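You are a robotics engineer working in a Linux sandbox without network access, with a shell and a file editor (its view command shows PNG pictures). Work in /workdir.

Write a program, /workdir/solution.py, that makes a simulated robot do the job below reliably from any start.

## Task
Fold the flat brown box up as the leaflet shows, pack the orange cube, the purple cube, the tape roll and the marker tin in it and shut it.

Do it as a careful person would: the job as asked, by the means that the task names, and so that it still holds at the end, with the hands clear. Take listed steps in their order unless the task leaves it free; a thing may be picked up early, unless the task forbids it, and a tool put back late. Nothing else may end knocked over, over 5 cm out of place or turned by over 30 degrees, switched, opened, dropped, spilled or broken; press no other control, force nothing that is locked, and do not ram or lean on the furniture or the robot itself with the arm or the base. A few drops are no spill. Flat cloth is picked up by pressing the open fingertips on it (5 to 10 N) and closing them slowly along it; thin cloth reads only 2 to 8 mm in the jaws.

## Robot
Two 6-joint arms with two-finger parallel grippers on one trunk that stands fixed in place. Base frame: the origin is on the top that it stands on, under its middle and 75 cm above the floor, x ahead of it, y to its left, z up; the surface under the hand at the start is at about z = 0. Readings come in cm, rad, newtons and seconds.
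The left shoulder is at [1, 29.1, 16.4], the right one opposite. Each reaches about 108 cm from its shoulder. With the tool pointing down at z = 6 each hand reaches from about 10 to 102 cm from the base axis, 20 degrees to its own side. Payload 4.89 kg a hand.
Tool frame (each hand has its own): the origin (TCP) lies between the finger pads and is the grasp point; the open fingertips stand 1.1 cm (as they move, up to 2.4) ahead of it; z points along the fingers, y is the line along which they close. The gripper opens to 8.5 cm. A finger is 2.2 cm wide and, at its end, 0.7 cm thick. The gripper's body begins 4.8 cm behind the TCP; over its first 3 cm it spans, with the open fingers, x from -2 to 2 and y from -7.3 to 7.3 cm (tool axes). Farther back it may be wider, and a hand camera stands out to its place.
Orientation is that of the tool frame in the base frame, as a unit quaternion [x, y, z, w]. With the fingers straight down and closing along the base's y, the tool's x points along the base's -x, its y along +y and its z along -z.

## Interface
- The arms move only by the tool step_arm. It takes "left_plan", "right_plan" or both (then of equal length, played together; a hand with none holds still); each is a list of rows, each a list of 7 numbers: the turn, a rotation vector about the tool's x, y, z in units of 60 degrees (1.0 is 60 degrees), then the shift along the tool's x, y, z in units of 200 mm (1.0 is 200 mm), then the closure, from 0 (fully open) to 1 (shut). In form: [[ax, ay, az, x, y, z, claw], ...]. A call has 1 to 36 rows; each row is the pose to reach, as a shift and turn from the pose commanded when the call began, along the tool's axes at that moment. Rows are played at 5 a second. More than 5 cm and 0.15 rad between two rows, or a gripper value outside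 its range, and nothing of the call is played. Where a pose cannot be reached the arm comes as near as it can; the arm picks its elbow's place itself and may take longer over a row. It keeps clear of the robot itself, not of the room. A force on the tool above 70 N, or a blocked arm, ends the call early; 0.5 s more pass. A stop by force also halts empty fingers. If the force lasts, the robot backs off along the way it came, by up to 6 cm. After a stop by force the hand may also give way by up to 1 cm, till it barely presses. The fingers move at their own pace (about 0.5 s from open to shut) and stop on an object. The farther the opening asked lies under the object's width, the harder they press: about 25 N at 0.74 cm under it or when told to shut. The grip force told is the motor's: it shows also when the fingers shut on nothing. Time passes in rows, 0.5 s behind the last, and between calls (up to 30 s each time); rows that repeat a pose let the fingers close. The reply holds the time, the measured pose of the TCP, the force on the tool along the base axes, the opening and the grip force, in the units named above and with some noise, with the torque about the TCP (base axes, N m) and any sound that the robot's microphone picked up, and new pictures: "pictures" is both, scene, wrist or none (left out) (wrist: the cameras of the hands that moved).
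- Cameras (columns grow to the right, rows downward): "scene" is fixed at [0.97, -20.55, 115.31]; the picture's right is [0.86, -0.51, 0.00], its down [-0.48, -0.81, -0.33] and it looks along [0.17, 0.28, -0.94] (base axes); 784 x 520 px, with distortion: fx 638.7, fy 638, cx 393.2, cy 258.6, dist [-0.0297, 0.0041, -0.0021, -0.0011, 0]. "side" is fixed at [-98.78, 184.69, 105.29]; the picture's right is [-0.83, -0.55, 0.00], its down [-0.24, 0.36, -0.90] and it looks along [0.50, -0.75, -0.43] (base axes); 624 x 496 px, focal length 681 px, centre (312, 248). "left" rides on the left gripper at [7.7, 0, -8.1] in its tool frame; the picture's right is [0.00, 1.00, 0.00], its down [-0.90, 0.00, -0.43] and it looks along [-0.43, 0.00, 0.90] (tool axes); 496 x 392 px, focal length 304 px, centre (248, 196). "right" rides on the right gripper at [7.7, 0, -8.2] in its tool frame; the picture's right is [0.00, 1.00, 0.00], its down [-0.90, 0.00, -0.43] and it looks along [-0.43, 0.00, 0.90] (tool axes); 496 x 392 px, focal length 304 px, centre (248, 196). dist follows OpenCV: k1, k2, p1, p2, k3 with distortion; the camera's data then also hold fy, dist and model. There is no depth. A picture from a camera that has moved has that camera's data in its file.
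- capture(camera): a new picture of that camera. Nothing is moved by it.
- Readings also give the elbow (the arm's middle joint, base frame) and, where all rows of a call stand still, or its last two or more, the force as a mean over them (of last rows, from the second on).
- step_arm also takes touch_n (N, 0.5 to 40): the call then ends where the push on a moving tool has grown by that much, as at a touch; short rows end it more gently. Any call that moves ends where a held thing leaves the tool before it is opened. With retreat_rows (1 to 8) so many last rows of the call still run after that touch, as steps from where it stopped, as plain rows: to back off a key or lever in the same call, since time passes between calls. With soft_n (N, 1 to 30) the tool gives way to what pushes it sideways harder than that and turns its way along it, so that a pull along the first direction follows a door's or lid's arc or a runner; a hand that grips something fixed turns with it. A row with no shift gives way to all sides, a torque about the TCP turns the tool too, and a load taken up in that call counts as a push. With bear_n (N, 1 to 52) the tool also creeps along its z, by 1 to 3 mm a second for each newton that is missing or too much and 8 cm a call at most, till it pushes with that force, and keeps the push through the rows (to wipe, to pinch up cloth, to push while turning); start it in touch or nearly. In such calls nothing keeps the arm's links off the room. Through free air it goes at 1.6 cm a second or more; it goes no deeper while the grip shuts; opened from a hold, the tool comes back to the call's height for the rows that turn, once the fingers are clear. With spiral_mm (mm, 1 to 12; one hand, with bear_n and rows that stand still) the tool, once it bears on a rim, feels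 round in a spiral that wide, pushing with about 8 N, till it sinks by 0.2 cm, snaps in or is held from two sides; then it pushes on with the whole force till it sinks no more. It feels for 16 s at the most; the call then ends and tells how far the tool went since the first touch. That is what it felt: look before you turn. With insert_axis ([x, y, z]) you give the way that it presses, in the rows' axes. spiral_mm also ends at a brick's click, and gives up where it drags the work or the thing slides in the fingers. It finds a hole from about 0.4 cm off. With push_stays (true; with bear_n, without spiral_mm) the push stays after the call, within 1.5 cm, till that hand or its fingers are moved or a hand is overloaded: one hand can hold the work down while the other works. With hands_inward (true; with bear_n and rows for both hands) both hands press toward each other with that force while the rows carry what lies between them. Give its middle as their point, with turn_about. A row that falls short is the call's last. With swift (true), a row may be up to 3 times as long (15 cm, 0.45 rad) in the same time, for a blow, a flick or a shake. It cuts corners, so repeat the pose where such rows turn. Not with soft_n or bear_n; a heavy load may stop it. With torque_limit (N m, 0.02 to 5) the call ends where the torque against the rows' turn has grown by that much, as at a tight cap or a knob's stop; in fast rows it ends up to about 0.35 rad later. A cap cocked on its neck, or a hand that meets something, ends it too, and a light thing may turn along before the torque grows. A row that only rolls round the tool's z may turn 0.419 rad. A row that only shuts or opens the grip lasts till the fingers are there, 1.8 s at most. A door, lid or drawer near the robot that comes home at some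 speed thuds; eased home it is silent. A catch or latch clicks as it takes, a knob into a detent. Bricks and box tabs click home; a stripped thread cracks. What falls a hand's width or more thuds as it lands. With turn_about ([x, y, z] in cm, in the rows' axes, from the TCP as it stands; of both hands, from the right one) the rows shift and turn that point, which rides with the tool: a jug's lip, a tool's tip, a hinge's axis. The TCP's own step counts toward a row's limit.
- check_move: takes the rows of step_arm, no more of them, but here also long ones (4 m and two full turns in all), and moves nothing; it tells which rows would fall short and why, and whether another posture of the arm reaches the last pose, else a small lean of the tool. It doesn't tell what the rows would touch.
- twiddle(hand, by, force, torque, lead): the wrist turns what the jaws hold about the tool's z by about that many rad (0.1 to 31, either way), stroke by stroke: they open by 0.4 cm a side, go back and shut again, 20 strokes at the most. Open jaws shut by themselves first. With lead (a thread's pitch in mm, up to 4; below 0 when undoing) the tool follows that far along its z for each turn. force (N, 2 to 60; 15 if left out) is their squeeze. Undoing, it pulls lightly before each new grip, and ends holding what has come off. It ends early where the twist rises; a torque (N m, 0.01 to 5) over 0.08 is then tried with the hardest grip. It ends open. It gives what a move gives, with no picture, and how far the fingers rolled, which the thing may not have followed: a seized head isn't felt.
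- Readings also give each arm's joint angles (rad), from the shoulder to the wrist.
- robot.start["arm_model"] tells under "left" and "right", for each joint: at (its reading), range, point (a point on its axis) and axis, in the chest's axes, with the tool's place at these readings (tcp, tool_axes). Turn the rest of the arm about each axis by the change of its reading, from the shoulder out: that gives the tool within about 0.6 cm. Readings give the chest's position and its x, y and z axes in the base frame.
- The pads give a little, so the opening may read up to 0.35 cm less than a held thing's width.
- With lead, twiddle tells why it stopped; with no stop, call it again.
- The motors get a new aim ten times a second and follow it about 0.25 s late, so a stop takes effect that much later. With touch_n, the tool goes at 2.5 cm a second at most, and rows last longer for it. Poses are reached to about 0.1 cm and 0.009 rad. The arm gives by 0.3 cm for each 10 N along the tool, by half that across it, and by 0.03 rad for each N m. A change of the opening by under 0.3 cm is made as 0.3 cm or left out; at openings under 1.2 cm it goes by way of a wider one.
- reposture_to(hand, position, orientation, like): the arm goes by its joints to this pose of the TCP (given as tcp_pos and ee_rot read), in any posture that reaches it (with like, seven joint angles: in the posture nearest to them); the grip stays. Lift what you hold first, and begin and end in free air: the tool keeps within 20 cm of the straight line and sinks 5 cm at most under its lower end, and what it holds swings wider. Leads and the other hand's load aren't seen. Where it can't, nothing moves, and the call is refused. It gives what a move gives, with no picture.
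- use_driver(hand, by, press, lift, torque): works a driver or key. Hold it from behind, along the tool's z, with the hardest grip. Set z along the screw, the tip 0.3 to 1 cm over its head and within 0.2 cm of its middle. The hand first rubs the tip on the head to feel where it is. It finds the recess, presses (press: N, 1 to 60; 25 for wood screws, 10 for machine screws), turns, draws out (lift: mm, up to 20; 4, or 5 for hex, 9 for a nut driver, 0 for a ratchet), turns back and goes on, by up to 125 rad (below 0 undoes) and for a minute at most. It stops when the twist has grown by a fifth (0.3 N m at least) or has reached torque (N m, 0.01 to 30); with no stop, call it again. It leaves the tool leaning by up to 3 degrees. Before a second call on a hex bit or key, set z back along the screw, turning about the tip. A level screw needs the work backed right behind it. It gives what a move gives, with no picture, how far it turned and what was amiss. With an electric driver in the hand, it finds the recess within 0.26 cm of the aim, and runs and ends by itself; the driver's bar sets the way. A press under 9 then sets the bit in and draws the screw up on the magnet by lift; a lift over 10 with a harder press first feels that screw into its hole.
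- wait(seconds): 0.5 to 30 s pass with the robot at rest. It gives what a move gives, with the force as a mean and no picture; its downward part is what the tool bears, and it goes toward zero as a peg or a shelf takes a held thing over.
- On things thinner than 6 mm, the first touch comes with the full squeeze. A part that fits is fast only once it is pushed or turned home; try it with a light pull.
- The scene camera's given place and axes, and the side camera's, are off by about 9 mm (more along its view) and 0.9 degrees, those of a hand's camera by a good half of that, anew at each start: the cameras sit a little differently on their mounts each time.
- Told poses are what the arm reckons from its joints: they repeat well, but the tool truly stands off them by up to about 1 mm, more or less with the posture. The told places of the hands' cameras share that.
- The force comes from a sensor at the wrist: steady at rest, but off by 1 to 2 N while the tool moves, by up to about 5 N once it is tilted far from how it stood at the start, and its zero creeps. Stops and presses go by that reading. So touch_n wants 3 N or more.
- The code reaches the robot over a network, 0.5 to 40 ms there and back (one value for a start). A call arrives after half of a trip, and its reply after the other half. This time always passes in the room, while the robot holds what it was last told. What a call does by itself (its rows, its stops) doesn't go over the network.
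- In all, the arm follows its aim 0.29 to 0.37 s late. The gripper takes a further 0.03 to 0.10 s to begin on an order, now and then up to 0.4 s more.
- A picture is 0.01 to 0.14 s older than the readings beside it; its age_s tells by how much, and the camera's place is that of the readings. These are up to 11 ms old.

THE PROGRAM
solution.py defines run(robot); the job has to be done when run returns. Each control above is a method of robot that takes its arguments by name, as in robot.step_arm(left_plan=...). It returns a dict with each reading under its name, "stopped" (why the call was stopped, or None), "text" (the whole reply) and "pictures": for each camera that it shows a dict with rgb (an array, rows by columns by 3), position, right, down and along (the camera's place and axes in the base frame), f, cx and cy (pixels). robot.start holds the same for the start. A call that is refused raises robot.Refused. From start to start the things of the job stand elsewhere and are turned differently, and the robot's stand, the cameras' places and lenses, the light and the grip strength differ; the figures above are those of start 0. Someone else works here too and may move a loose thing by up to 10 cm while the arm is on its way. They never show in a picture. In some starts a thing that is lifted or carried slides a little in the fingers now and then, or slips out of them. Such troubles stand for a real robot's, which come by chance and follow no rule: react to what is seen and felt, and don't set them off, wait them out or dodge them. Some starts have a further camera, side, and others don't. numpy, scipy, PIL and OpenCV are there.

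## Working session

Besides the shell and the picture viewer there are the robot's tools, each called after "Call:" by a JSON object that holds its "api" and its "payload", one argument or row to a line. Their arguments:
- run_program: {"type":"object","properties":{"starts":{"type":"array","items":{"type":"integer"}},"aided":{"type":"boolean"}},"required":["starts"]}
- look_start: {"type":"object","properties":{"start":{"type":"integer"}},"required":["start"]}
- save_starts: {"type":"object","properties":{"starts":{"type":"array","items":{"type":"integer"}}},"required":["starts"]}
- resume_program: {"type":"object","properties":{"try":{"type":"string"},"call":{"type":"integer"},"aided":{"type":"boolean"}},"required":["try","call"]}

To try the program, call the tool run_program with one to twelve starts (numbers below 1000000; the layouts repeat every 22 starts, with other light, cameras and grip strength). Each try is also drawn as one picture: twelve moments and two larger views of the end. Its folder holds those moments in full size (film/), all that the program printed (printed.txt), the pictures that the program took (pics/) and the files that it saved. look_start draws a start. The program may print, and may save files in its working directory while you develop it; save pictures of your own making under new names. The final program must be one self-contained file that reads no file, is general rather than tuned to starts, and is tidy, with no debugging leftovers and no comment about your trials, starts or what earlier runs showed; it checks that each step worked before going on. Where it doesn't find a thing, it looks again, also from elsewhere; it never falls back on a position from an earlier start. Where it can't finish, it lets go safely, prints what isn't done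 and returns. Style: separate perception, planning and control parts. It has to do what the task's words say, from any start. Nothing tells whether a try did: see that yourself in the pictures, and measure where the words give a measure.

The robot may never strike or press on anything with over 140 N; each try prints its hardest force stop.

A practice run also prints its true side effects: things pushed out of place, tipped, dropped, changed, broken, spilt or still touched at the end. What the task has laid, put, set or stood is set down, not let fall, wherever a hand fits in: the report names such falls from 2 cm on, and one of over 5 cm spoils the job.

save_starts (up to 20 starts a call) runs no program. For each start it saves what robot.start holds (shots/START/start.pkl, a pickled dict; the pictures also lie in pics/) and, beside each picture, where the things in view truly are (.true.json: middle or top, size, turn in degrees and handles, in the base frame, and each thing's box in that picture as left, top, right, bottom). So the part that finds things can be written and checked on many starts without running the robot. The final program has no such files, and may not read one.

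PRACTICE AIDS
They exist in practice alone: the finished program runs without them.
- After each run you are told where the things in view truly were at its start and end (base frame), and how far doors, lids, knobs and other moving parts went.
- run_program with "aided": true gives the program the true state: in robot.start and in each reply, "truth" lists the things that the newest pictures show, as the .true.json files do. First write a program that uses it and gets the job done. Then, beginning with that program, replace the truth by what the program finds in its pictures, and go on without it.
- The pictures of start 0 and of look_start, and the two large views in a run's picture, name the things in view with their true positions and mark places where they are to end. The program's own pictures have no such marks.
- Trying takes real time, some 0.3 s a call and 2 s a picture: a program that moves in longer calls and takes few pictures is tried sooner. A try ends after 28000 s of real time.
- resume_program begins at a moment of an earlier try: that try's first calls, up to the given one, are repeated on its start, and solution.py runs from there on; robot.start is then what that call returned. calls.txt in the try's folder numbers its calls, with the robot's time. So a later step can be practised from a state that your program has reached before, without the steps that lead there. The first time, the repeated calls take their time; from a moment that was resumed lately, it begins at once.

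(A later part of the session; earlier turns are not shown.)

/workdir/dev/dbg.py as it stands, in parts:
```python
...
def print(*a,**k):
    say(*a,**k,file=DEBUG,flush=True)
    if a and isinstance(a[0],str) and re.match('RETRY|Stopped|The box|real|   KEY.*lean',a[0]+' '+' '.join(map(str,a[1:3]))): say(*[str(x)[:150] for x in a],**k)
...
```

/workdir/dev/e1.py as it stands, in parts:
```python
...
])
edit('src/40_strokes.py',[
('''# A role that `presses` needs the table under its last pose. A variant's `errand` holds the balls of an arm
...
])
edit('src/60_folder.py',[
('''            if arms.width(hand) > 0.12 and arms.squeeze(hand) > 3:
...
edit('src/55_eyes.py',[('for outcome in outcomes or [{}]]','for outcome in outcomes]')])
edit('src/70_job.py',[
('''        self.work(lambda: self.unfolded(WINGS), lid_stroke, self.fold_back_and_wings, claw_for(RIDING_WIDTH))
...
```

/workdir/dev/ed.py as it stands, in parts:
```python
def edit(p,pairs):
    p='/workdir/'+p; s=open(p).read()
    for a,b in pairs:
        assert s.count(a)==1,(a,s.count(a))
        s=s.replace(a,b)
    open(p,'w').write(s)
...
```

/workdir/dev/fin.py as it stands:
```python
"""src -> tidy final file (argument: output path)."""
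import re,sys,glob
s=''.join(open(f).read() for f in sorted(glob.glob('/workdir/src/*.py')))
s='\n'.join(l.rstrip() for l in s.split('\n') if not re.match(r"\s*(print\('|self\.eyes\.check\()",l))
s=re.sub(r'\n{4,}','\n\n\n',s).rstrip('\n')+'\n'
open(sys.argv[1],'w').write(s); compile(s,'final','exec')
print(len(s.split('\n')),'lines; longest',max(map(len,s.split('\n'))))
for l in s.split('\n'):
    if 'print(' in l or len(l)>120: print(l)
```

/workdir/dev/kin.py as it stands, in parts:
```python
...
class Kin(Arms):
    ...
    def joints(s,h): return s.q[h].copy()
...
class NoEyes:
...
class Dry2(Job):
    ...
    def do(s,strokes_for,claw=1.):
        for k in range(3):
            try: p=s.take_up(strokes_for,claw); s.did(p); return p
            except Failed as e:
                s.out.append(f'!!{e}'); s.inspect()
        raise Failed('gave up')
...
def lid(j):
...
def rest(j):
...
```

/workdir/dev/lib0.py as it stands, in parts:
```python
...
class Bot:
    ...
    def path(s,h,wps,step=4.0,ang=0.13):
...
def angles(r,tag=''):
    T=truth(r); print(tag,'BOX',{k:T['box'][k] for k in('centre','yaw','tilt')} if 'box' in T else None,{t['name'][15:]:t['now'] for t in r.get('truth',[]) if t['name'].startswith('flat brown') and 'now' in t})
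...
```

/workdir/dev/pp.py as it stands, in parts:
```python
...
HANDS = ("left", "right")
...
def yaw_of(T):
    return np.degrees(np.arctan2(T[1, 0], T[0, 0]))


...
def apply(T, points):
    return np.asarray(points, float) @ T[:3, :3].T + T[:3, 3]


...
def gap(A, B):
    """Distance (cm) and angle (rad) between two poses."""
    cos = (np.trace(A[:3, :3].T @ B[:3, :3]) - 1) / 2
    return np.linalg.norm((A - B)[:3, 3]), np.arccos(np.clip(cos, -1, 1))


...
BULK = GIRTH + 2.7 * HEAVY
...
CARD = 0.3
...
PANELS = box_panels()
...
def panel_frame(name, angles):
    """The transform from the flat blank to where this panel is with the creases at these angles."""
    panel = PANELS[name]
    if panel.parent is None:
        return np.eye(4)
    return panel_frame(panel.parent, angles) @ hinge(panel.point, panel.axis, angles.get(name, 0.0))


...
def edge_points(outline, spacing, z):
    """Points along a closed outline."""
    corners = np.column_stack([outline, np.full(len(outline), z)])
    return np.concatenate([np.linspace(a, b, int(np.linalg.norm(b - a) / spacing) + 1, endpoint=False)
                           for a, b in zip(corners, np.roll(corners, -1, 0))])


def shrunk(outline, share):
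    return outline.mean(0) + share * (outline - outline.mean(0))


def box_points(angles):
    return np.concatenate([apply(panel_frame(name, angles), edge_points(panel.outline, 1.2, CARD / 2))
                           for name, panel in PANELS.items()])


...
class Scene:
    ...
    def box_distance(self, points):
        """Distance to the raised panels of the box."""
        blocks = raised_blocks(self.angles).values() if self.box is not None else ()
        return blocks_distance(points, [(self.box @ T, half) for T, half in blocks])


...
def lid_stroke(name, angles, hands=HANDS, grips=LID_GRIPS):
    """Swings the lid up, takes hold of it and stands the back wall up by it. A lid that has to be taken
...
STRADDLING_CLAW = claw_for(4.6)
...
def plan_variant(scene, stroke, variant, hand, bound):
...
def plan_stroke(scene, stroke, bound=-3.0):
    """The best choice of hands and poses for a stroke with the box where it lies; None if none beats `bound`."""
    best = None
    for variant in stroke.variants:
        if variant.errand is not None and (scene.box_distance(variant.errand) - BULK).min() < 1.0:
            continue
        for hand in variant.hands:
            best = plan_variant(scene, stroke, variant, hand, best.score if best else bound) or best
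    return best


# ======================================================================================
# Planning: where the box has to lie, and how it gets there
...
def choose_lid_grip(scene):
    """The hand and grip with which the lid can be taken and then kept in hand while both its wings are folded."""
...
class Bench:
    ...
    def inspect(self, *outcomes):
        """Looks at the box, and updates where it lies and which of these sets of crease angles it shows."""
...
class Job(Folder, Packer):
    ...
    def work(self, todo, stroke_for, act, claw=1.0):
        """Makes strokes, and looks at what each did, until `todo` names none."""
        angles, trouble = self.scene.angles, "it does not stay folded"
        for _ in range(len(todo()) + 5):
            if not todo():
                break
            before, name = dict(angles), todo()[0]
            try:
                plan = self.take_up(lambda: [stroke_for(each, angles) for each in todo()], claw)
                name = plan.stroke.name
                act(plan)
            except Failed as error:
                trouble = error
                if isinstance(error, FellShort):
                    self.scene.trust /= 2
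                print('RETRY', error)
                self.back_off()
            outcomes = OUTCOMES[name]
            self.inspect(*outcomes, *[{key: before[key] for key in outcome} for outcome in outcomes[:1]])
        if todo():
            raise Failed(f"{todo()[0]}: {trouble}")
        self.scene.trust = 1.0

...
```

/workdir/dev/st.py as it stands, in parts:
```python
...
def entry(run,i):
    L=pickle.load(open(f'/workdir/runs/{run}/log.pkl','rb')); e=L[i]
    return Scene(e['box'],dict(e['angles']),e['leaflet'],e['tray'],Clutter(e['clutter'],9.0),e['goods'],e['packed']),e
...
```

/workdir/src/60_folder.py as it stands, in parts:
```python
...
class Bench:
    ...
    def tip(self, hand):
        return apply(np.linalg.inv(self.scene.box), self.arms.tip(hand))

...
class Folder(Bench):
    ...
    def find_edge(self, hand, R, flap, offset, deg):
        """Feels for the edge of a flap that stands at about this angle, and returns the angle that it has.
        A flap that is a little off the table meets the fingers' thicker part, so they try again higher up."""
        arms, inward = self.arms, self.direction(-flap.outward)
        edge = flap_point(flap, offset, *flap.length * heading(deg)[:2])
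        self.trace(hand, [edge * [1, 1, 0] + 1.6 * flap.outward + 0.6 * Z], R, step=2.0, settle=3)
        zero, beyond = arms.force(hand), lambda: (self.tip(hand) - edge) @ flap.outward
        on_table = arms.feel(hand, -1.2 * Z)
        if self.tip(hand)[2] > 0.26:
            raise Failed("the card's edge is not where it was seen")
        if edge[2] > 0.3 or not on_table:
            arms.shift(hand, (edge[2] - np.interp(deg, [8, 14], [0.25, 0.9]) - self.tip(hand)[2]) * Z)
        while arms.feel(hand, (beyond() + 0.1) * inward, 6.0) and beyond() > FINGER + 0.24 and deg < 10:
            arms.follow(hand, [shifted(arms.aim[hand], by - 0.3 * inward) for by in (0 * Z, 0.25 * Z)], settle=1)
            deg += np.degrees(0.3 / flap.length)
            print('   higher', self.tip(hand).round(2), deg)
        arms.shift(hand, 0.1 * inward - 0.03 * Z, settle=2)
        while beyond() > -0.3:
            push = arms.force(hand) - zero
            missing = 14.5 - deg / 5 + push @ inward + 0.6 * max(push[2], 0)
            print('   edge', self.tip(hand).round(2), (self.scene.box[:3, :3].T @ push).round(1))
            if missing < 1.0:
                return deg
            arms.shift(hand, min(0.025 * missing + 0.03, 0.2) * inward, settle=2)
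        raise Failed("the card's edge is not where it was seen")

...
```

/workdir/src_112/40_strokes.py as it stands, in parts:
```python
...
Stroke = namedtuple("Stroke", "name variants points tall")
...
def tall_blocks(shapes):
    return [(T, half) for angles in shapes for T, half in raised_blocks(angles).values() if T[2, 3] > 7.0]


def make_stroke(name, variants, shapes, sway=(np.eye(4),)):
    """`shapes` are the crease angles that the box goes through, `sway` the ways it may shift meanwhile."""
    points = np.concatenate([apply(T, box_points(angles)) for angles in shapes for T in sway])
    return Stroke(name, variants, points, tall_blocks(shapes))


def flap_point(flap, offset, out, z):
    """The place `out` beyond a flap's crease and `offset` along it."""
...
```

View /workdir/view/out.png

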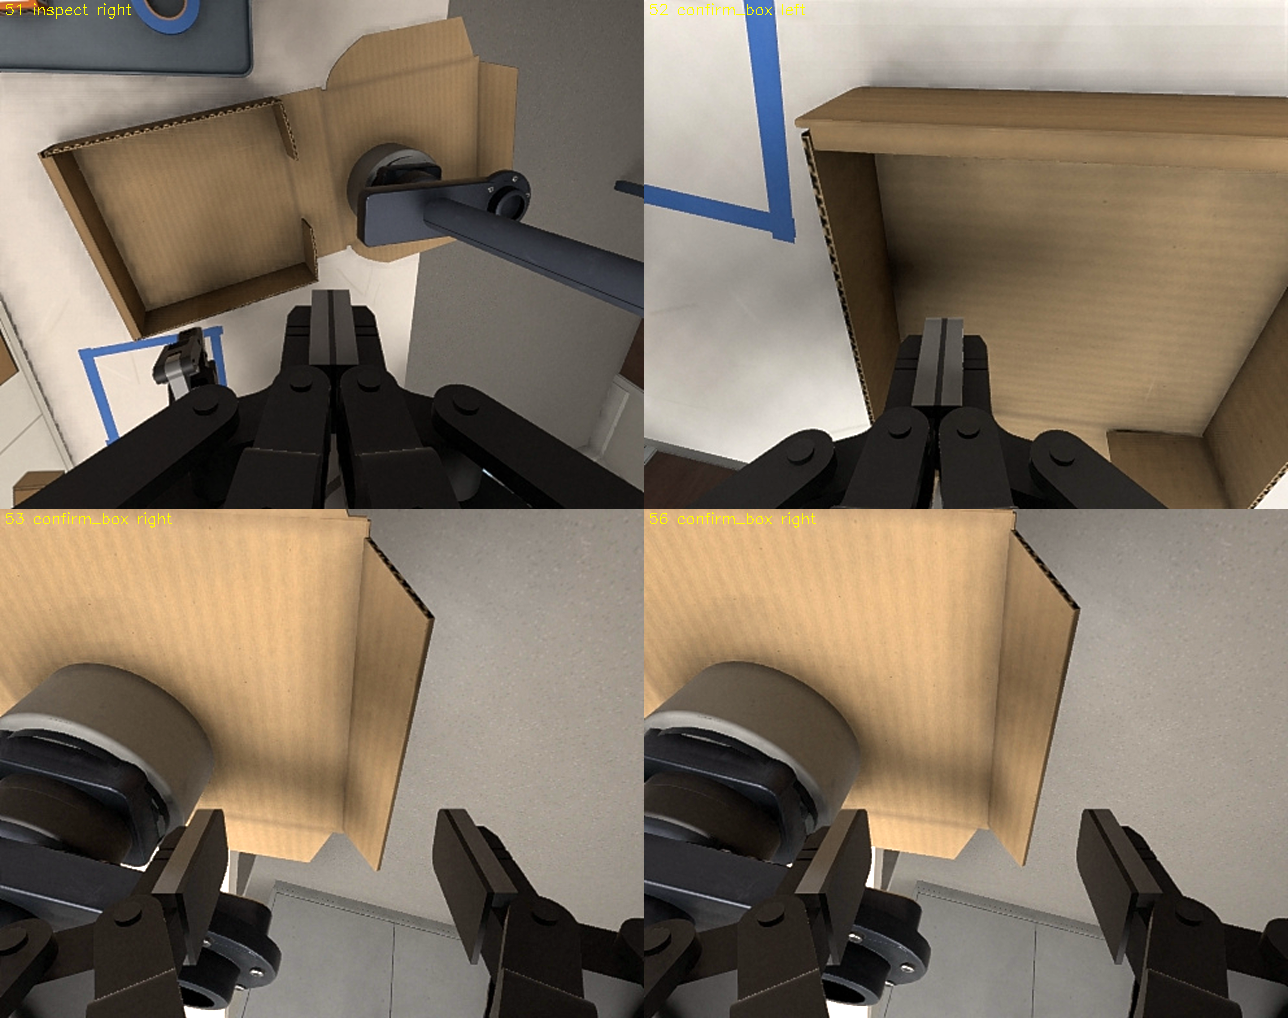

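```bash
cd /workdir; grep -E "^plan|move to|find_box|find_furn|RETRY|grip\?" runs/112_start88/debug.txt | head -50; for d in runs/11[012]_*; do echo "$d L$(( ${d##*start} % 22 )) $(grep 'grip?' $d/debug.txt | sed -E 's/ +grip\? //; s/\[[^]]*\]//' | tr '\n' '|')"; done; sed -n 196,364p src/10_geometry.py
```

```text
     = find_furniture True call 32 log 11 ([12.1, 21.8], 17)
     = find_furniture True call 39 log 14 ([12.1, 21.8], 17)
plan left side left 3.0 2.4 off 5 z [ 0.  0. -1.] t 104
     = find_box True call 62 log 17 ([12.3, 21.9], 17)
  move to [19. 18.] 25.0 for right side 2.7
     = find_box True call 71 log 19 ([18.9, 18.0], 25)
plan right side left 2.7 2.1 off 0 z [ 0.  0. -1.] t 193
     = find_box True call 94 log 22 ([18.9, 17.9], 25)
plan right front ear right 3.0 2.7 off 0 z [ 0.  0. -1.] t 249
     = find_box True call 110 log 25 ([18.9, 17.9], 26)
plan left front ear right 3.0 2.7 off 0 z [ 0.  0. -1.] t 290
     = find_box True call 127 log 28 ([18.9, 17.9], 26)
  move to [23. 13.] 5.0 for right back ear 3.0
     = find_box True call 137 log 30 ([22.8, 13.0], 5)
plan right back ear left 3.0 3.0 off 0 z [ 0.  0. -1.] t 360
     = find_box True call 152 log 33 ([22.8, 13.0], 5)
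  move to [16. 11.] 45.0 for left back ear 3.0
     = find_box True call 162 log 35 ([15.9, 10.9], 45)
plan left back ear left 2.9 2.9 off 0 z [ 0.  0. -1.] t 424
     = find_box True call 177 log 38 ([15.8, 11.0], 46)
plan inner right 3.0 2.7 off 0 z [ 0.  0. -1.] t 458
     = find_box True call 205 log 41 ([15.6, 10.9], 45)
plan roll right 3.0 2.0 off -5 z [ 0.2 -0.  -1. ] t 518
     = find_box True call 243 log 44 ([15.7, 11.0], 45)
  move to [23.  8.] 75.0 for flap 3.0
     = find_box True call 252 log 46 ([22.9, 7.9], 75)
plan flap left 3.0 2.7 off 0 z [ 0.  0. -1.] t 614
     = find_box True call 274 log 49 ([22.9, 7.8], 75)
   grip? left 2 [ 0.9 -0.1 -0.3] -1.3 -2.9
   grip? right -2 [-0.9 -0.1 -0.3] -1.2 -2.7
  move to [21.  1.] 100.0 for right wing 1.1
     = find_box True call 284 log 51 ([21.0, 0.8], 101)
plan right wing right 1.5 -0.0 off -2 z [ 0.3 -0.2 -0.9] t 711
RETRY the lid is not between the fingers
     = find_box True call 317 log 54 ([21.2, 0.9], 101)
plan right wing right 1.5 -0.0 off -2 z [ 0.3 -0.2 -0.9] t 781
RETRY the lid is not between the fingers
     = find_box True call 349 log 57 ([21.3, 0.9], 101)
plan right wing right 1.6 0.1 off -2 z [ 0.3 -0.2 -0.9] t 845
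RETRY the lid is not between the fingers
     = find_box True call 381 log 60 ([21.3, 0.9], 101)
plan right wing right 1.7 0.1 off -2 z [ 0.3 -0.2 -0.9] t 910
RETRY the lid is not between the fingers
     = find_box True call 413 log 63 ([21.4, 0.9], 101)
plan right wing right 1.8 0.2 off -2 z [ 0.3 -0.2 -0.9] t 973
RETRY the lid is not between the fingers
     = find_box True call 445 log 66 ([21.4, 0.9], 101)
plan right wing right 1.8 0.3 off -2 z [ 0.3 -0.2 -0.9] t 1037
RETRY the lid is not between the fingers
     = find_box True call 477 log 69 ([21.4, 1.0], 102)
runs/110_start56 L12 left 0  -3.3 -2.8|
runs/110_start58 L14 left -2  0.2 -0.6|left -2  0.0 -2.6|
runs/110_start59 L15 left 0  -1.3 -0.8|
runs/110_start62 L18 left 0  -1.4 -0.9|
runs/110_start67 L1 left 0  -1.4 -0.9|
runs/110_start69 L3 left 2  -1.6 -3.7|right 0  -1.8 -1.3|
runs/110_start70 L4 left 0  -1.3 -0.8|
runs/110_start75 L9 left 0  -1.3 -0.8|
runs/110_start76 L10 left 0  -1.3 -0.8|
runs/110_start82 L16 left 0  -1.4 -0.9|
runs/110_start83 L17 left 0  1.1 -0.5|left 0  1.3 0.9|
runs/110_start87 L21 left 0  -1.4 -0.9|
runs/111_start101 L13 left 0  -1.4 -0.9|
runs/111_start102 L14 left -2  0.4 -0.6|left -2  0.2 -2.7|
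runs/111_start103 L15 left 0  -1.3 -0.8|
runs/111_start107 L19 left 0  -1.4 -0.9|
runs/111_start109 L21 left 0  -1.3 -0.8|
runs/111_start89 L1 left 0  -1.4 -0.9|
runs/111_start91 L3 left 0  -0.6 -2.1|left 0  0.1 0.6|
runs/111_start92 L4 left 0  -1.3 -0.8|
runs/111_start93 L5 left 0  -1.3 -0.8|
runs/111_start94 L6 left 0  0.7 1.2|
runs/111_start97 L9 left 0  -1.3 -0.8|
runs/111_start98 L10 left 0  -1.4 -0.9|
runs/112_start100 L12 left 0  -1.3 -0.8|
runs/112_start104 L16 left 0  -1.4 -0.9|
runs/112_start105 L17 left 0  1.2 -0.5|left 0  1.3 1.0|
runs/112_start106 L18 
runs/112_start108 L20 left 0  1.6 0.8|
runs/112_start119 L9 left 0  -1.3 -0.8|
runs/112_start125 L15 left 0  -1.3 -0.8|
runs/112_start88 L0 left 2  -1.3 -2.9|right -2  -1.2 -2.7|
runs/112_start90 L2 left 0  -1.4 -0.9|
runs/112_start95 L7 left 0  -1.4 -0.9|left 0  0.3 0.5|
runs/112_start96 L8 left 2  0.1 -3.0|left 0  0.1 0.4|
runs/112_start99 L11 left 0  1.3 0.8|
GUARD = RADII + 2.0 * HEAVY + 1.3 * CUFF + 0.5 * np.isin(PARTS, ("upper", "wrist"))
GIRTH = RADII + 1.8 * (PARTS == "fore")
BULK = GIRTH + 2.7 * HEAVY


def balls_of(hand, q, claw):
    return ball_model(round(float(claw), 2))[0] @ arm_frame(hand, q)


def gripper_balls(poses, claw):
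    return apply_all(poses, ball_model(round(float(claw), 2))[0][GRIPPER, 6:] - TOOL_LENGTH * Z)


def ball_gaps(A, ra, B, rb):
    """The least gap between two sets of balls; leading axes broadcast."""
    A, B = A.astype(np.float32), B.astype(np.float32)
    gaps = A @ np.swapaxes(-2 * B, -1, -2)
    gaps += (A * A).sum(-1)[..., :, None]
    gaps += (B * B).sum(-1)[..., None, :] + 0.01
    np.sqrt(gaps, out=gaps)
    gaps -= (ra[:, None] + rb).astype(np.float32)
    return gaps.min((-1, -2))


POST = [((-0.5, 0, 0), (-0.5, 0, 1), 5.4), ((-9, 0, 9), (2.5, 0, 9), 3.0), ((0, 0, 10), (-24, 0, 100), 2.6)]
POST_FOOTPRINT = [POST[0], ((-9, 0, 0.5), (2.5, 0, 0.5), 3.0)]
FEET = {hand: SHOULDER[hand] + np.outer([-11, -5, 1], Z) for hand in HANDS}
TABLE_REAR = -5.0  # the table reaches at least as far back as the post's foot


def arm_feet(radius):
    return [(foot[0] - 9 * Z, foot[2], radius) for foot in FEET.values()]


def rod_distance(points, rods):
    """Distance to the nearest of some round rods (two ends and a radius each)."""
    distances = []
    for a, b, radius in rods:
        offset, axis = points - np.array(a), np.subtract(b, a)
        offset = offset - np.clip(offset @ axis / (axis @ axis), 0, 1)[..., None] * axis
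        distances.append(np.sqrt(np.einsum("...i,...i", offset, offset)) - radius)
    return np.min(distances, axis=0)


# ======================================================================================
# Models: the box, in its own frame (x to its right, y toward the lid, z up from the table)
# ======================================================================================
CARD = 0.3


def mirrored(half):
    return list(half) + [(-x, y) for x, y in reversed(half)]


def box_panels():
    """Each panel's parent, a point on its crease, the crease's axis and its outline when flat."""
    panels = {
        "floor": (None, (0, 0), X, mirrored([(9.4, -9.9), (9.4, 9.9)])),
        "front": ("floor", (0, -9.9), -X, mirrored([(9.4, -14.9), (9.4, -9.9)])),
        "rim": ("front", (0, -14.9), -X, mirrored([(9.05, -15.55), (9.05, -14.9)])),
        "inner": ("rim", (0, -15.55), -X, mirrored([(8.8, -20.35), (9.05, -15.55)])),
        "back": ("floor", (0, 9.9), X, mirrored([(9.25, 9.9), (9.25, 15.0)])),
        "lid": ("back", (0, 15.0), X, mirrored([(8.85, 15.0), (8.85, 33.7)])),
        "flap": ("lid", (0, 33.7), X, mirrored([(8.4, 33.7), (7.35, 37.75)])),
    }
    for s, name in ((1, "right"), (-1, "left")):
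        flip = lambda points, sy=1: [(s * x, sy * y) for x, y in points]
        side = [(9.4, -9.7), (14.4, -9.7), (14.4, 9.7), (9.4, 9.7)]
        ear = [(9.65, 9.55), (14.25, 9.55), (14.25, 13.6), (13.3, 15.4), (9.65, 15.4)]
        wing = [(8.85, 15.3), (10.05, 15.8), (11.05, 16.8), (12.05, 18.3), (12.9, 20.0), (12.9, 31.1), (8.85, 32.8)]
        panels[name + " side"] = ("floor", (9.4 * s, 0), -s * Y, flip(side))
        panels[name + " front ear"] = (name + " side", (0, -9.55), -X, flip(ear, -1))
        panels[name + " back ear"] = (name + " side", (0, 9.55), X, flip(ear))
        panels[name + " wing"] = ("lid", (8.85 * s, 0), -s * Y, flip(wing))
    return {name: Panel(parent, np.array([*point, CARD / 2]), axis, np.array(outline))
            for name, (parent, point, axis, outline) in panels.items()}


Panel = namedtuple("Panel", "parent point axis outline")
PANELS = box_panels()
SIDES, EARS, WINGS = ([name for name in PANELS if name.endswith(kind)] for kind in ("side", "ear", "wing"))


def panel_frame(name, angles):
    """The transform from the flat blank to where this panel is with the creases at these angles."""
    panel = PANELS[name]
    if panel.parent is None:
        return np.eye(4)
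    return panel_frame(panel.parent, angles) @ hinge(panel.point, panel.axis, angles.get(name, 0.0))


def raised_blocks(angles):
    """The panels that are off the table, as blocks: (pose of the middle, half sizes)."""
    blocks = {}
    for name, panel in PANELS.items():
        low, high, frame = panel.outline.min(0), panel.outline.max(0), panel_frame(name, angles)
        if not np.allclose(frame, np.eye(4), atol=0.1):
            blocks[name] = frame @ pose([*(low + high) / 2, CARD / 2]), np.array([*(high - low) / 2, CARD / 2])
    return blocks


def edge_points(outline, spacing, z):
    """Points along a closed outline."""
    corners = np.column_stack([outline, np.full(len(outline), z)])
    return np.concatenate([np.linspace(a, b, int(np.linalg.norm(b - a) / spacing) + 1, endpoint=False)
                           for a, b in zip(corners, np.roll(corners, -1, 0))])


def shrunk(outline, share):
    return outline.mean(0) + share * (outline - outline.mean(0))


def box_points(angles):
    return np.concatenate([apply(panel_frame(name, angles), edge_points(panel.outline, 1.2, CARD / 2))
                           for name, panel in PANELS.items()])


def block_distance(points, block):
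    T, half = block
    over = np.abs((points - T[..., None, :3, 3]) @ T[..., :3, :3]) - half
    outside = np.maximum(over, 0)
    return np.sqrt(np.einsum("...i,...i", outside, outside)) + np.minimum(over.max(-1), 0)


def blocks_distance(points, blocks):
    distance = np.full(points.shape[:-1], 99.0)
    for block in blocks:
        distance = np.minimum(distance, block_distance(points, block))
    return distance


# The leaflet's stand, in its own frame: x from the middle of its foot away from the reader.
LEAFLET_WIDTH, LEAFLET_DEPTH, LEAFLET_HEIGHT = 42.0, 19.3, 26.5
LEAFLET_UP, LEAFLET_FACE = turn(Y, 30) @ Z, turn(Y, 30) @ -X
LEAFLET_SOLID = np.concatenate([edge_points(np.array([(x0, -22.5), (x0, 22.5), (x1, 22.5), (x1, -22.5)]), 4.0, z)
                                for z, x0, x1 in ((0, -1.0, 20.3), (27.5, 14.5, 20.3))])
TRAY_SIZE, TRAY_RIM = np.array([21.0, 24.0]), 1.3
GOODS_LEVEL = 0.35  # the height of the tray's floor and of the box's

# A good's frame has its origin under its middle. `period` is the turn after which it looks the same.
Good = namedtuple("Good", "width height radius period")
GOODS = {"orange cube": Good(3.4, 3.4, 2.3, 90), "purple cube": Good(3.4, 3.4, 2.3, 90),
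         "tape roll": Good(5.0, 1.9, 2.6, 30), "marker tin": Good(4.9, 2.9, 2.5, 30)}


def leaflet_distance(points, leaflet):
    local = (points - leaflet[:3, 3]) @ leaflet[:3, :3]
    section = np.maximum.reduce([local @ LEAFLET_FACE, -local[..., 0], local[..., 0] - LEAFLET_DEPTH,
                                 local[..., 2] - LEAFLET_HEIGHT])
    beside = np.abs(local[..., 1]) - LEAFLET_WIDTH / 2
    return np.hypot(np.maximum(section, 0), np.maximum(beside, 0)) + np.minimum(np.maximum(section, beside), 0)


def tray_distance(points, tray):
    """Distance to the tray's rim."""
    local = np.abs((points - tray[:3, 3]) @ tray[:3, :3])
    aside = np.abs((local[..., :2] - TRAY_SIZE / 2 + 0.3).max(-1)) - 0.3
    return np.hypot(np.maximum(aside, 0), np.maximum(local[..., 2] - TRAY_RIM, 0))


def goods_distance(points, goods):
    """Distance to the nearest of some goods, given as their poses by name."""
    distance = np.full(points.shape[:-1], 99.0)
    for name, T in goods.items():
        offset = points - T[:3, 3]
        aside = np.hypot(offset[..., 0], offset[..., 1]) - GOODS[name].radius
        above = offset[..., 2] - GOODS[name].height
        distance = np.minimum(distance, np.where(above > 0, np.hypot(np.maximum(aside, 0), above), aside))
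    return distance
```

```bash
cd /workdir; cat dev/kin.py | head -150; cat dev/st.py
```

```text
"""kinematic dry run of the whole job, with both arms' routes"""
import sys; sys.path.insert(0,'/workdir/dev')
from feas3 import *
import pp,pickle
class Kin(Arms):
    def __init__(s,q):
        s.q=dict(q); s.aim={h:tcp_for(h,q[h]) for h in HANDS}; s.claw=dict.fromkeys(HANDS,0.); s.pressing=dict.fromkeys(HANDS,0.); s.carrying=dict.fromkeys(HANDS,False); s.reply={'time_s':0}; s.held=dict.fromkeys(HANDS,.3); s.clicks=0
    def pose(s,h): return tcp_for(h,s.q[h])
    def joints(s,h): return s.q[h].copy()
    def force(s,h): return np.zeros(3)
    def width(s,h): return max(opening(s.claw[h]),s.held[h])
    def squeeze(s,h): return 0
    def play(s,h,rows,partner=(),**o):
        if rows:
            q=joints_for(h,rows[-1][0])
            if not np.isfinite(q).all(): raise FellShort('ik')
            s.aim[h],s.claw[h]=rows[-1]; s.q[h]=q; s.pressing[h]=0
        return False
    def feel(s,*a,**k): return True
    def wait(s,t): pass
class NoEyes:
    def look(s,h): return None
    def confirm_box(s,h): return True
    def find_box(s,*a): return True
class Dry2(Job):
    def slide(s,way):
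        Bench.slide(s,way); r=Table(s.scene); s.note('>',f'~{r.room_at(way,r.points).min():.1f}')
    def tow(s,*a): Bench.tow(s,*a); r=Table(s.scene); s.note('tow',f'~{r.room_at(a[0],r.points).min():.1f}/{Table(s.scene,a[1:]).holder_room(a[0]).min():.1f}')
    def note(s,tag,x=''): s.out.append(f'{tag}({s.scene.box[0,3]:.0f},{s.scene.box[1,3]:.0f},{yaw_of(s.scene.box):.0f}){x}')
    def did(s,p): s.out.append(f'{short(p.stroke.name)}:{p.hand[0]}{p.room:.1f}')
    def goto(s,h,T,claw=1.): s.arms.follow(h,[s.scene.box@T],claw)
    def do(s,strokes_for,claw=1.):
        for k in range(3):
            try: p=s.take_up(strokes_for,claw); s.did(p); return p
            except Failed as e:
                s.out.append(f'!!{e}'); s.inspect()
        raise Failed('gave up')
def body(j):
    sc=j.scene; A=sc.angles
    for names,fn,val in ((SIDES,flap_stroke,None),(EARS,ear_stroke,None),(['inner'],flap_stroke,dict(front=47,rim=2,inner=23)),(['roll'],roll_stroke,dict(front=90,rim=90,inner=90)),(['flap'],flap_stroke,dict(flap=60))):
        todo=list(names)
        while todo:
            p=j.do(lambda:[fn(n,A) for n in todo]); todo.remove(p.stroke.name); A.update(val or {p.stroke.name:84})
            if p.stroke.name=='roll': j.goto(p.hand,p.work[-1],.9); j.reach(other(p.hand),sc.box@p.helps[1][0]); j.arms.shift(p.hand,9*Z)
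            j.inspect()
def lid(j):
    sc=j.scene; A=sc.angles
    sc.slack_wing=choose_slack_wing(sc); j.out.append('slack='+short(sc.slack_wing)); chosen=choose_lid_grip(sc)
    for k in range(3):
        if not j.unfolded(WINGS,45): return
        p=j.do(lambda:[lid_stroke(n,A,*([] if stands_up(A) else chosen)) for n in j.unfolded(WINGS,45)],.25)
        j.goto(p.hand,p.work[-1]); A.update(HELD)
        try:
            while j.unfolded(WINGS,45):
                strokes=[wing_stroke(n,A,p.hand,p.work[-1]) for n in j.unfolded(WINGS,45)]
                w=j.make_room(lambda:strokes,(p.hand,p.work[-1])); j.reach(other(p.hand),sc.box@w.helps[0][0]); j.did(w); j.goto(other(p.hand),w.helps[0][1])
                A[w.stroke.name]=SLACK_WING if w.stroke.name==sc.slack_wing else FIRM_WING
        except Failed as e: j.out.append(f'!!{e}')
        A.update(LET_GO); j.arms.claw[p.hand]=.2; j.arms.withdraw(p.hand,7*Z); j.inspect()
    raise Failed('wings')
def rest(j):
    sc=j.scene; A=sc.angles
    for name in [n for n in GOODS if n in sc.goods]:
        for k in range(3):
            try:
                p=j.make_room(lambda:[pack_stroke(sc,name)]); j.bring(p.hand,p.offset[0],.3,sc.box@p.work); T=sc.goods[name]; sc.forget(name)
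                j.arms.carrying[p.hand]=True; j.arms.held[p.hand]=GOODS[name].width
                try: j.bring(p.hand,sc.box@p.work[0],1.)
                except Failed: sc.goods[name]=T; raise
                finally: j.arms.carrying[p.hand]=False; j.arms.held[p.hand]=.3; j.arms.claw[p.hand]=.4
                sc.packed[name]=planar(*apply(p.work[1],[0,0,1])[:2],0); j.did(p); break
            except Failed as e: j.out.append(f'!!{e}')
    A.update(back=42,lid=19); j.view(apply(sc.box,ring(9.,2.,12,True)),(28,36))
    p=j.do(lambda:[shut_stroke('shut',A)],STRADDLING_CLAW)
    j.goto(p.hand,shutting_pose(p.work[0][:3,:3],p.offset,*TUCKING[-1]),STRADDLING_CLAW); A.update(back=87,lid=60); j.reach(other(p.hand),sc.box@p.helps[1][0])
def go(st,stages):
    t0=time.time(); f=f'/tmp/kin_{st}_{stages[0]}.pkl'
    if stages[0]=='body': sc=load(st); q={h:np.array([-.6,-.3,1.75,1.45,np.pi/2,0]) for h in HANDS}
    else: sc,q=pickle.load(open(f,'rb'))
    j=Dry2(Kin(q),sc,NoEyes()); j.out=[]
    with contextlib.redirect_stdout(io.StringIO()):
        try:
            for s in stages:
                pickle.dump((sc,j.arms.q),open(f'/tmp/kin_{st}_{s}.pkl','wb')); globals()[s](j); j.out.append('|')
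        except Failed as e: j.out.append(f'FAILED {e}')
    print(st,*j.out,f'{time.time()-t0:.0f}s',flush=True)
if __name__=='__main__':
    for st in sys.argv[2:]: go(int(st),sys.argv[1].split(','))
import sys; sys.path.insert(0,'/workdir/dev')
from pp import *
import pickle,time
np.set_printoptions(precision=2,suppress=True,linewidth=200)
def entry(run,i):
    L=pickle.load(open(f'/workdir/runs/{run}/log.pkl','rb')); e=L[i]
    return Scene(e['box'],dict(e['angles']),e['leaflet'],e['tray'],Clutter(e['clutter'],9.0),e['goods'],e['packed']),e
def joints(e,h): return np.delete(e['reply'][h+'_joint angles'],2)
def parts(sc,hand,poses,claw,tall):
    q=joints_for(hand,poses); balls=balls_of(hand,q,claw)
    far, fore = GRIPPER | (PARTS == "wrist"), PARTS == "fore"
    d=dict(joint=np.minimum(q - JOINT_LOW, JOINT_HIGH - q).min(-1) / 0.015,
      self=ball_gaps(balls[..., far, :], RADII[far], balls[..., HEAVY, :], GUARD[HEAVY] + 0.8),
      fore=ball_gaps(balls[..., GRIPPER, :], RADII[GRIPPER], balls[..., fore, :], RADII[fore] + 0.5),
      foot=ball_gaps(balls[..., 6:, :], GUARD[6:], FEET[other(hand)], GUARD[:3]),
      post=(rod_distance(balls[..., 6:, :], POST) - RADII[6:]).min(-1) - 0.5,
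      furn=(sc.furniture_distance(balls[..., 3:, :]) - RADII[3:]).min(-1),
      tall=(blocks_distance(balls[..., ~GRIPPER, :], tall) - BULK[~GRIPPER]).min(-1))
    return {k:(round(float(v.min()),1),int(v.argmin())) for k,v in d.items() if v.min()<2.5},balls
```

```bash
cd /workdir; python3 - <<'E'
import sys; sys.path.insert(0,'dev')
from ed import edit
edit('src/40_strokes.py',[('''    """`shapes` are the crease angles that the box goes through, `sway` the ways it may shift meanwhile."""
    points = np.concatenate([apply(T, box_points(angles)) for angles in shapes for T in sway])
    return Stroke(name, variants, points, tall_blocks(shapes))
''','''    """`shapes` are the crease angles that the box goes through, `sway` the ways it may shift meanwhile.
    The lid's middle counts too, since the post's foot would fit within its outline."""
    middle = edge_points(shrunk(PANELS["lid"].outline, 0.5), 3.0, CARD / 2)
    parts = [part for angles in shapes for part in (box_points(angles), apply(panel_frame("lid", angles), middle))]
    return Stroke(name, variants, np.concatenate([apply(T, part) for part in parts for T in sway]), tall_blocks(shapes))
''')])
edit('src/60_folder.py',[('''        if self.tip(hand)[2] > 0.26:
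''','''        if self.tip(hand)[2] - 1.1 * abs(R[2, 0]) > 0.26:
''')])
E
bash dev/mk.sh; cat dev/mk.sh; cat > /tmp/t88.py <<'E'
import sys; sys.path.insert(0,'/workdir/dev')
from kin import *
import st
run,i=sys.argv[1],int(sys.argv[2])
sc,e=st.entry(run,i)
print(sc.angles, sc.box[:2,3], yaw_of(sc.box), 'tray',sc.tray[:2,3],yaw_of(sc.tray),'leaflet',sc.leaflet[:2,3],yaw_of(sc.leaflet))
sc.angles['flap']=60
j=Dry2(Kin({h:st.joints(e,h) for h in HANDS}),sc,NoEyes()); j.out=[]
t=time.time()
try:
    lid(j); j.out.append('|'); rest(j)
except Failed as err: j.out.append(f'FAILED {err}')
print(*j.out, time.time()-t)
E
OMP_NUM_THREADS=1 timeout 500 python3 /tmp/t88.py 112_start88 49 2>&1 | tail -40; ls -d runs/*start0 runs/*start22 runs/*start44 runs/*start66 2>/dev/null | tail -8
```

```text
#!/bin/bash
cd /workdir; cat src/*.py > dev/pp.py; cat src/*.py dev/dbg.py ${1:+dev/$1.py} > solution.py; python3 -m py_compile solution.py
{'floor': 0.0, 'front': 90, 'rim': 90, 'inner': 90, 'back': 0.0, 'lid': 0.0, 'flap': 61.60000000000001, 'right side': 84, 'right front ear': 84, 'right back ear': 84, 'right wing': 0.0, 'left side': 84, 'left front ear': 84, 'left back ear': 84, 'left wing': 0.0} [22.61  7.96] 74.70931966219106 tray [ 26.4 -22.8] -90.0 leaflet [40.7 22.2] 1.0
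   grip? left 0 [1.  0.  0.2] -1.4 -0.9
  move to [ 6. 15.] 75.0 for right wing 1.0
   view left 0.72 0
plan right wing left 1.0 0.1 off 0 z [ 0.2 -0.2 -1. ] t 0
  move to [18.  7.] 30.0 for right wing 2.4
  move to [27.  9.] 90.0 for left wing 2.3
   view left 0.81 0
   view left 0.85 0
  move to [23. 13.] 170.0 for shut 1.5
   view right 0.81 0
plan shut right 1.5 1.2 off -6.0 z [ 0.3 -0.3 -0.9] t 0
slack=Lwing >(6,15,75)~0.8 Rwing:l1.0 tow(18,7,30)~0.8/0.8 Rwing:l2.4 tow(27,9,90)~1.2/2.8 Lwing:l2.3 | orange cube:r1.9 purple cube:l2.2 tape roll:l2.4 marker tin:l2.4 >(23,13,170)~1.2 shut:r1.5 73.1795380115509
runs/068_start0
runs/069_start0
runs/070_start0
runs/075_start0
runs/080_start0
runs/081_start0
runs/106_start0
runs/107_start44
```

```bash
cd /workdir; grep -n "class Scene" -B2 -A32 src/*.py | cut -d- -f3- | head -60; cat src/00_head.py; sed -n '/^pack/,$p' runs/112_start105/debug.txt | head -70; python3 dev/lg.py 112_start105 | tr ' ' '\n' | tail -14 | tr '\n' ' '
```

```text
@dataclass
src/30_motion.py:12:class Scene:
    """What is known of the things on the table."""
    box: np.ndarray = None
    angles: dict = field(default_factory=lambda: dict.fromkeys(PANELS, 0.0))
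    leaflet: np.ndarray = None
    tray: np.ndarray = None
    clutter: Clutter = Clutter(GROUND[..., 0] > 32, 27.0)  # until the table has been seen
    goods: dict = field(default_factory=dict)  # poses of those outside the box
    packed: dict = field(default_factory=dict)  # poses of those inside, in the box's frame
    slack_wing: str = None
    trust: float = 1.0  # what room between the arms counts for; less when the robot has refused to bring them close

    def forget(self, name):
        self.goods.pop(name, None)
        self.packed.pop(name, None)

    def furniture_distance(self, points):
        """Distance to all things but the box."""
        distance = np.minimum.reduce([self.clutter.distance(points), goods_distance(points, self.goods),
                                      corner_distance(points)])
        if self.tray is not None:
            distance = np.minimum(distance, tray_distance(points, self.tray))
        return distance if self.leaflet is None else np.minimum(distance, leaflet_distance(points, self.leaflet))

    def box_distance(self, points):
        """Distance to the raised panels of the box."""
        blocks = raised_blocks(self.angles).values() if self.box is not None else ()
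        return blocks_distance(points, [(self.box @ T, half) for T, half in blocks])


def own_clearance(hand, q, balls):
    """How far an arm is from its joints' ends (1 cm for 0.015 rad), from itself, the other's foot and the post."""
    far, fore = GRIPPER | (PARTS == "wrist"), PARTS == "fore"
"""Fold the flat box as its leaflet shows, pack the four goods in it and shut it.

Parts: geometry, models, perception, planning, control, and the job's steps.
Lengths are in cm, forces in N, joint angles in rad and all other angles in degrees.
"""
import re
from collections import namedtuple
from contextlib import suppress
from dataclasses import dataclass, field, replace
from functools import lru_cache, partial
from itertools import product

import cv2
import numpy as np
from scipy import ndimage, sparse
from scipy.sparse.csgraph import dijkstra
from scipy.spatial.transform import Rotation


pack orange cube right 2.4 1.7 t 889
   pattern orange cube 1.0
   took orange cube 3.41 33.8 [-0.3  0.7  0.7]
   confirm 1.0 1.0 22.5 0.07 0.0
   put orange cube [-3.91 -3.83  0.8 ] 3.41 [-0.3 -0.1  0.4]
   pattern orange cube 1.0
pack purple cube right 1.6 0.9 t 920
   pattern purple cube 1.0
   took purple cube 3.41 33.9 [-0.7 -0.2  0.3]
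   confirm 1.0 1.0 24.5 0.16 0.0
   put purple cube [ 4.02 -3.38  0.74] 3.41 [-0.3  0.4  0.7]
   pattern purple cube 1.0
pack tape roll right 2.2 2.2 t 957
   pattern tape roll 0.7
   took tape roll 5.08 34.2 [-0.6  0.3  0.2]
   confirm 1.0 0.96 29.5 0.08 0.2
   put tape roll [-3.72  3.77  0.19] 5.08 [-1.   0.1  0.2]
   pattern tape roll 0.79
pack marker tin right 2.4 2.4 t 1000
   pattern marker tin 1.0
   took marker tin 4.84 33.2 [0.  0.1 0. ]
   confirm 1.0 0.89 17.5 0.08 0.1
   put marker tin [3.81 3.83 0.27] 4.84 [0.  0.3 0.4]
   pattern marker tin 1.0
   view right 0.84 0
   pattern orange cube 1.0
   pattern purple cube 1.0
   pattern tape roll 0.87
   pattern marker tin 1.0
  move to [ 18. -10.] 0.0 for shut 1.5
   confirm 1.0 0.67 36.0 0.09 0.1
   view right 0.8 0
   fit 0.98 0.89 129.0 {'back': 45, 'lid': 17}
     = find_box True call 424 log 70 ([18.2, -9.8], 0)
plan shut left 1.5 1.2 off 6.0 z [-0.3 -0.3 -0.9] t 1063
   confirm 0.8 0.86 86.0 0.05 0.1
   pin [ 6.1 -9.5  5.4] [ 0.   0.2 -1. ] [-3.9 -1.6 35. ]
   push [ 8.2 14.2  2.3] F [ 0.2  0.7 -0.7] w 4.59 call 433
   push [ 8.2 12.7  3.1] F [ 1.2  2.  -0.3] w 4.59 call 434
   push [ 8.1 11.1  3.3] F [-0.6  2.9  0.8] w 4.59 call 435
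   push [ 8.2 14.5  1.8] F [0.6 0.2 0.6] w 4.59 call 437
   push [ 8.1 14.5  4.4] F [ 0.4  1.  -0.6] w 4.59 call 438
   push [ 8.1 11.5  7.2] F [-0.5  1.4 -0.1] w 4.59 call 439
   push [ 8.1 10.6  7.5] F [-0.3  1.6  0.2] w 4.59 call 440
   push [8.2 8.2 8.1] F [ 2.2  2.5 -0.4] w 4.59 call 441
   push [8.1 5.5 8.4] F [ 1.4  5.8 -0.8] w 4.68 call 442
   push [8.2 4.3 8.5] F [ 2.4  3.9 -0.5] w 4.59 call 443
   push [8.1 6.1 7.6] F [-0.1  1.7  1.3] w 4.59 call 444
   push [8.1 4.9 7.2] F [-0.7  2.1  1.2] w 4.59 call 448
   push [ 8.1 -3.5  7.2] F [-0.7  1.4  1.1] w 4.59 call 449
   push [ 8.1 -5.1  4.9] F [-0.3  1.3  2.1] w 4.59 call 450
   shut [ 8.1 -5.1  4.4] F [-1.6  1.   2.1] w 4.59 call 452
   view left 0.83 0
   fit 1.0 0.94 110.5 {'back': 88, 'lid': 90}
     = find_box True call 457 log 73 ([18.1, -9.9], 0)
The box is folded, packed and shut.
real 1674.0656731128693
60:confirm_box/r 61:put/r 62:take/r 63:confirm_box/r 64:put/r 65:take/r 66:confirm_box/r 67:put/r 68:count_goods/r 69:confirm_box/l 70:inspect/r 71:confirm_box/l 72:confirm_box/r 73:inspect/l 
```

```bash
cd /workdir; python3 - <<'E'
import sys; sys.path.insert(0,'dev')
from ed import edit
edit('src/30_motion.py',[('''bring them close

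''','''bring them close
    mishaps: list = field(default_factory=list)  # the strokes that did not work, each with where the box lay

''')])
edit('src/40_strokes.py',[('''None if none beats `bound`."""
    best = None
    for variant in stroke.variants:
        if variant.errand is not None and (scene.box_distance(variant.errand) - BULK).min() < 1.0:
            continue
        for hand in variant.hands:
            best = plan_variant(scene, stroke, variant, hand, best.score if best else bound) or best
    return best
''','''None if none beats `bound`.
    Where a stroke has gone wrong twice it scores less, so that it is next tried elsewhere."""
    offsets = [gap(scene.box, place) for name, place in scene.mishaps if name == stroke.name]
    penalty, best = 2.0 * (sum(distance + 15 * angle < 6 for distance, angle in offsets) > 1), None
    for variant in stroke.variants:
        if variant.errand is not None and (scene.box_distance(variant.errand) - BULK).min() < 1.0:
            continue
        for hand in variant.hands:
            best = plan_variant(scene, stroke, variant, hand, best.score if best else bound + penalty) or best
    return best and best._replace(score=best.score - penalty)
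''')])
edit('src/70_job.py',[('''for outcome in outcomes[:1]])
''','''for outcome in outcomes[:1]])
            if name in todo():
                self.scene.mishaps.append((name, self.scene.box))
''')])
E
bash dev/mk.sh; python3 dev/und.py dev/pp.py; grep -n "\.box *=\|\.box\[.*\] *[-+]\?=" src/*.py; python3 dev/lg.py 112_start105 out 2 1.0 68 70
cat > /tmp/t106.py <<'E'
import sys; sys.path.insert(0,'/workdir/dev')
from kin import *
import st
def trial(run,i,name,fn,upd={},claw=1.):
    sc,e=st.entry(run,i); sc.angles.update(upd); A=sc.angles
    j=Dry2(Kin({h:st.joints(e,h) for h in HANDS}),sc,NoEyes()); j.out=[]
    t=time.time()
    if fn is None:
        sc.slack_wing='left wing'; chosen=choose_lid_grip(sc); fn=lambda n,A: lid_stroke(n,A,*chosen)
    for k in range(6):
        try:
            p=j.do(lambda:[fn(name,A)],claw); j.out.append(f'[{p.score:.1f} off {p.offset} z {p.work[0][:3,2].round(1)}]')
        except Failed as err: j.out.append(f'FAILED {err}')
        sc.mishaps.append((name,sc.box)); j.inspect()
    return print('RESULT',run,*j.out, round(time.time()-t),flush=True)
if sys.argv[1]=='a':
    trial('112_start106',19,'right side',flap_stroke)
    trial('112_start105',70,'shut',shut_stroke,claw=STRADDLING_CLAW)
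else:
    trial('112_start88',49,'right wing',None,{'flap':60},.25)
E
(OMP_NUM_THREADS=1 timeout 300 python3 /tmp/t106.py a 2>&1 | grep -A20 "RESULT\|Traceback" | grep -v "^ *view\|^plan\|move to" &  OMP_NUM_THREADS=1 timeout 300 python3 /tmp/t106.py b 2>&1 | grep -A20 "RESULT\|Traceback"; wait)
```

```text
unused globals: ['panel', 'run']
src/55_eyes.py:68:            scene.box = fit_box(outlines, fit.box, scene.angles, slack(scene.angles)).box
src/55_eyes.py:82:        scene.box = fit.box
src/60_folder.py:169:        scene.box = way[count - 1]
src/60_folder.py:186:        self.scene.box = way[-1]
RESULT 112_start106 Rside:r3.0 [1.4 off -5 z [ 0.   0.2 -1. ]] Rside:r3.0 [1.4 off -5 z [ 0.   0.2 -1. ]] >(12,16,-10)~2.5 Rside:r3.0 [2.7 off 0 z [ 0.  0. -1.]] Rside:r3.0 [2.7 off 0 z [ 0.  0. -1.]] >(16,17,-20)~2.3 Rside:r3.0 [2.5 off -5 z [ 0.  0. -1.]] Rside:r3.0 [2.5 off -5 z [ 0.  0. -1.]] 9
RESULT 112_start105 shut:l1.5 [1.2 off 6.0 z [-0.3 -0.3 -0.9]] shut:l1.5 [1.2 off 6.0 z [-0.3 -0.3 -0.9]] >(17,-5,-10)~2.2 shut:l1.5 [0.9 off 6.0 z [-0.3 -0.3 -0.9]] shut:l1.5 [0.9 off 6.0 z [-0.3 -0.3 -0.9]] >(22,-5,-5)~2.2 shut:l1.5 [0.9 off 6.0 z [-0.3 -0.3 -0.9]] shut:l1.5 [0.9 off 6.0 z [-0.3 -0.3 -0.9]] 14
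RESULT 112_start88 >(6,15,75)~0.8 Rwing:l1.0 [0.1 off 0 z [ 0.2 -0.2 -1. ]] Rwing:l1.0 [0.1 off 0 z [ 0.2 -0.2 -1. ]] >(6,20,95)~0.8 Rwing:l0.2 [-0.7 off 0 z [ 0.2 -0.2 -1. ]] Rwing:l0.2 [-0.7 off 0 z [ 0.2 -0.2 -1. ]] >(6,15,75)~0.8 Rwing:l1.0 [-1.9 off 0 z [ 0.2 -0.2 -1. ]] Rwing:l1.0 [-1.9 off 0 z [ 0.2 -0.2 -1. ]] 61
```

View /workdir/view/out.png

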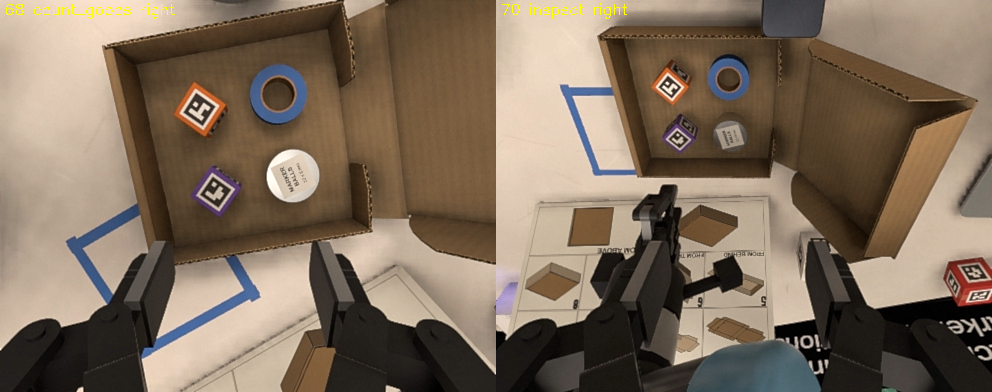

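```bash
cd /workdir; rm -rf src_113; cp -r src src_113; python3 dev/fin.py solution.py; python3 dev/und.py solution.py; python3 -m py_compile solution.py; wc -l solution.py; awk 'length>120' solution.py | wc -l; grep -n "print(\|eyes.check\|pickle\|open(\|truth" solution.py; cp solution.py final_113.py
```

```text
2420 lines; longest 120
            print(f"Stopped, because {error}. Not done:", "; ".join(name for name, _ in steps[done:]))
    print("The box is folded, packed and shut.")
unused globals: ['panel', 'run']
2419 solution.py
0
2403:        self.work(lambda: ["shut"] * is_open(), shut_stroke, self.shut, STRADDLING_CLAW)
2417:            print(f"Stopped, because {error}. Not done:", "; ".join(name for name, _ in steps[done:]))
2419:    print("The box is folded, packed and shut.")
```

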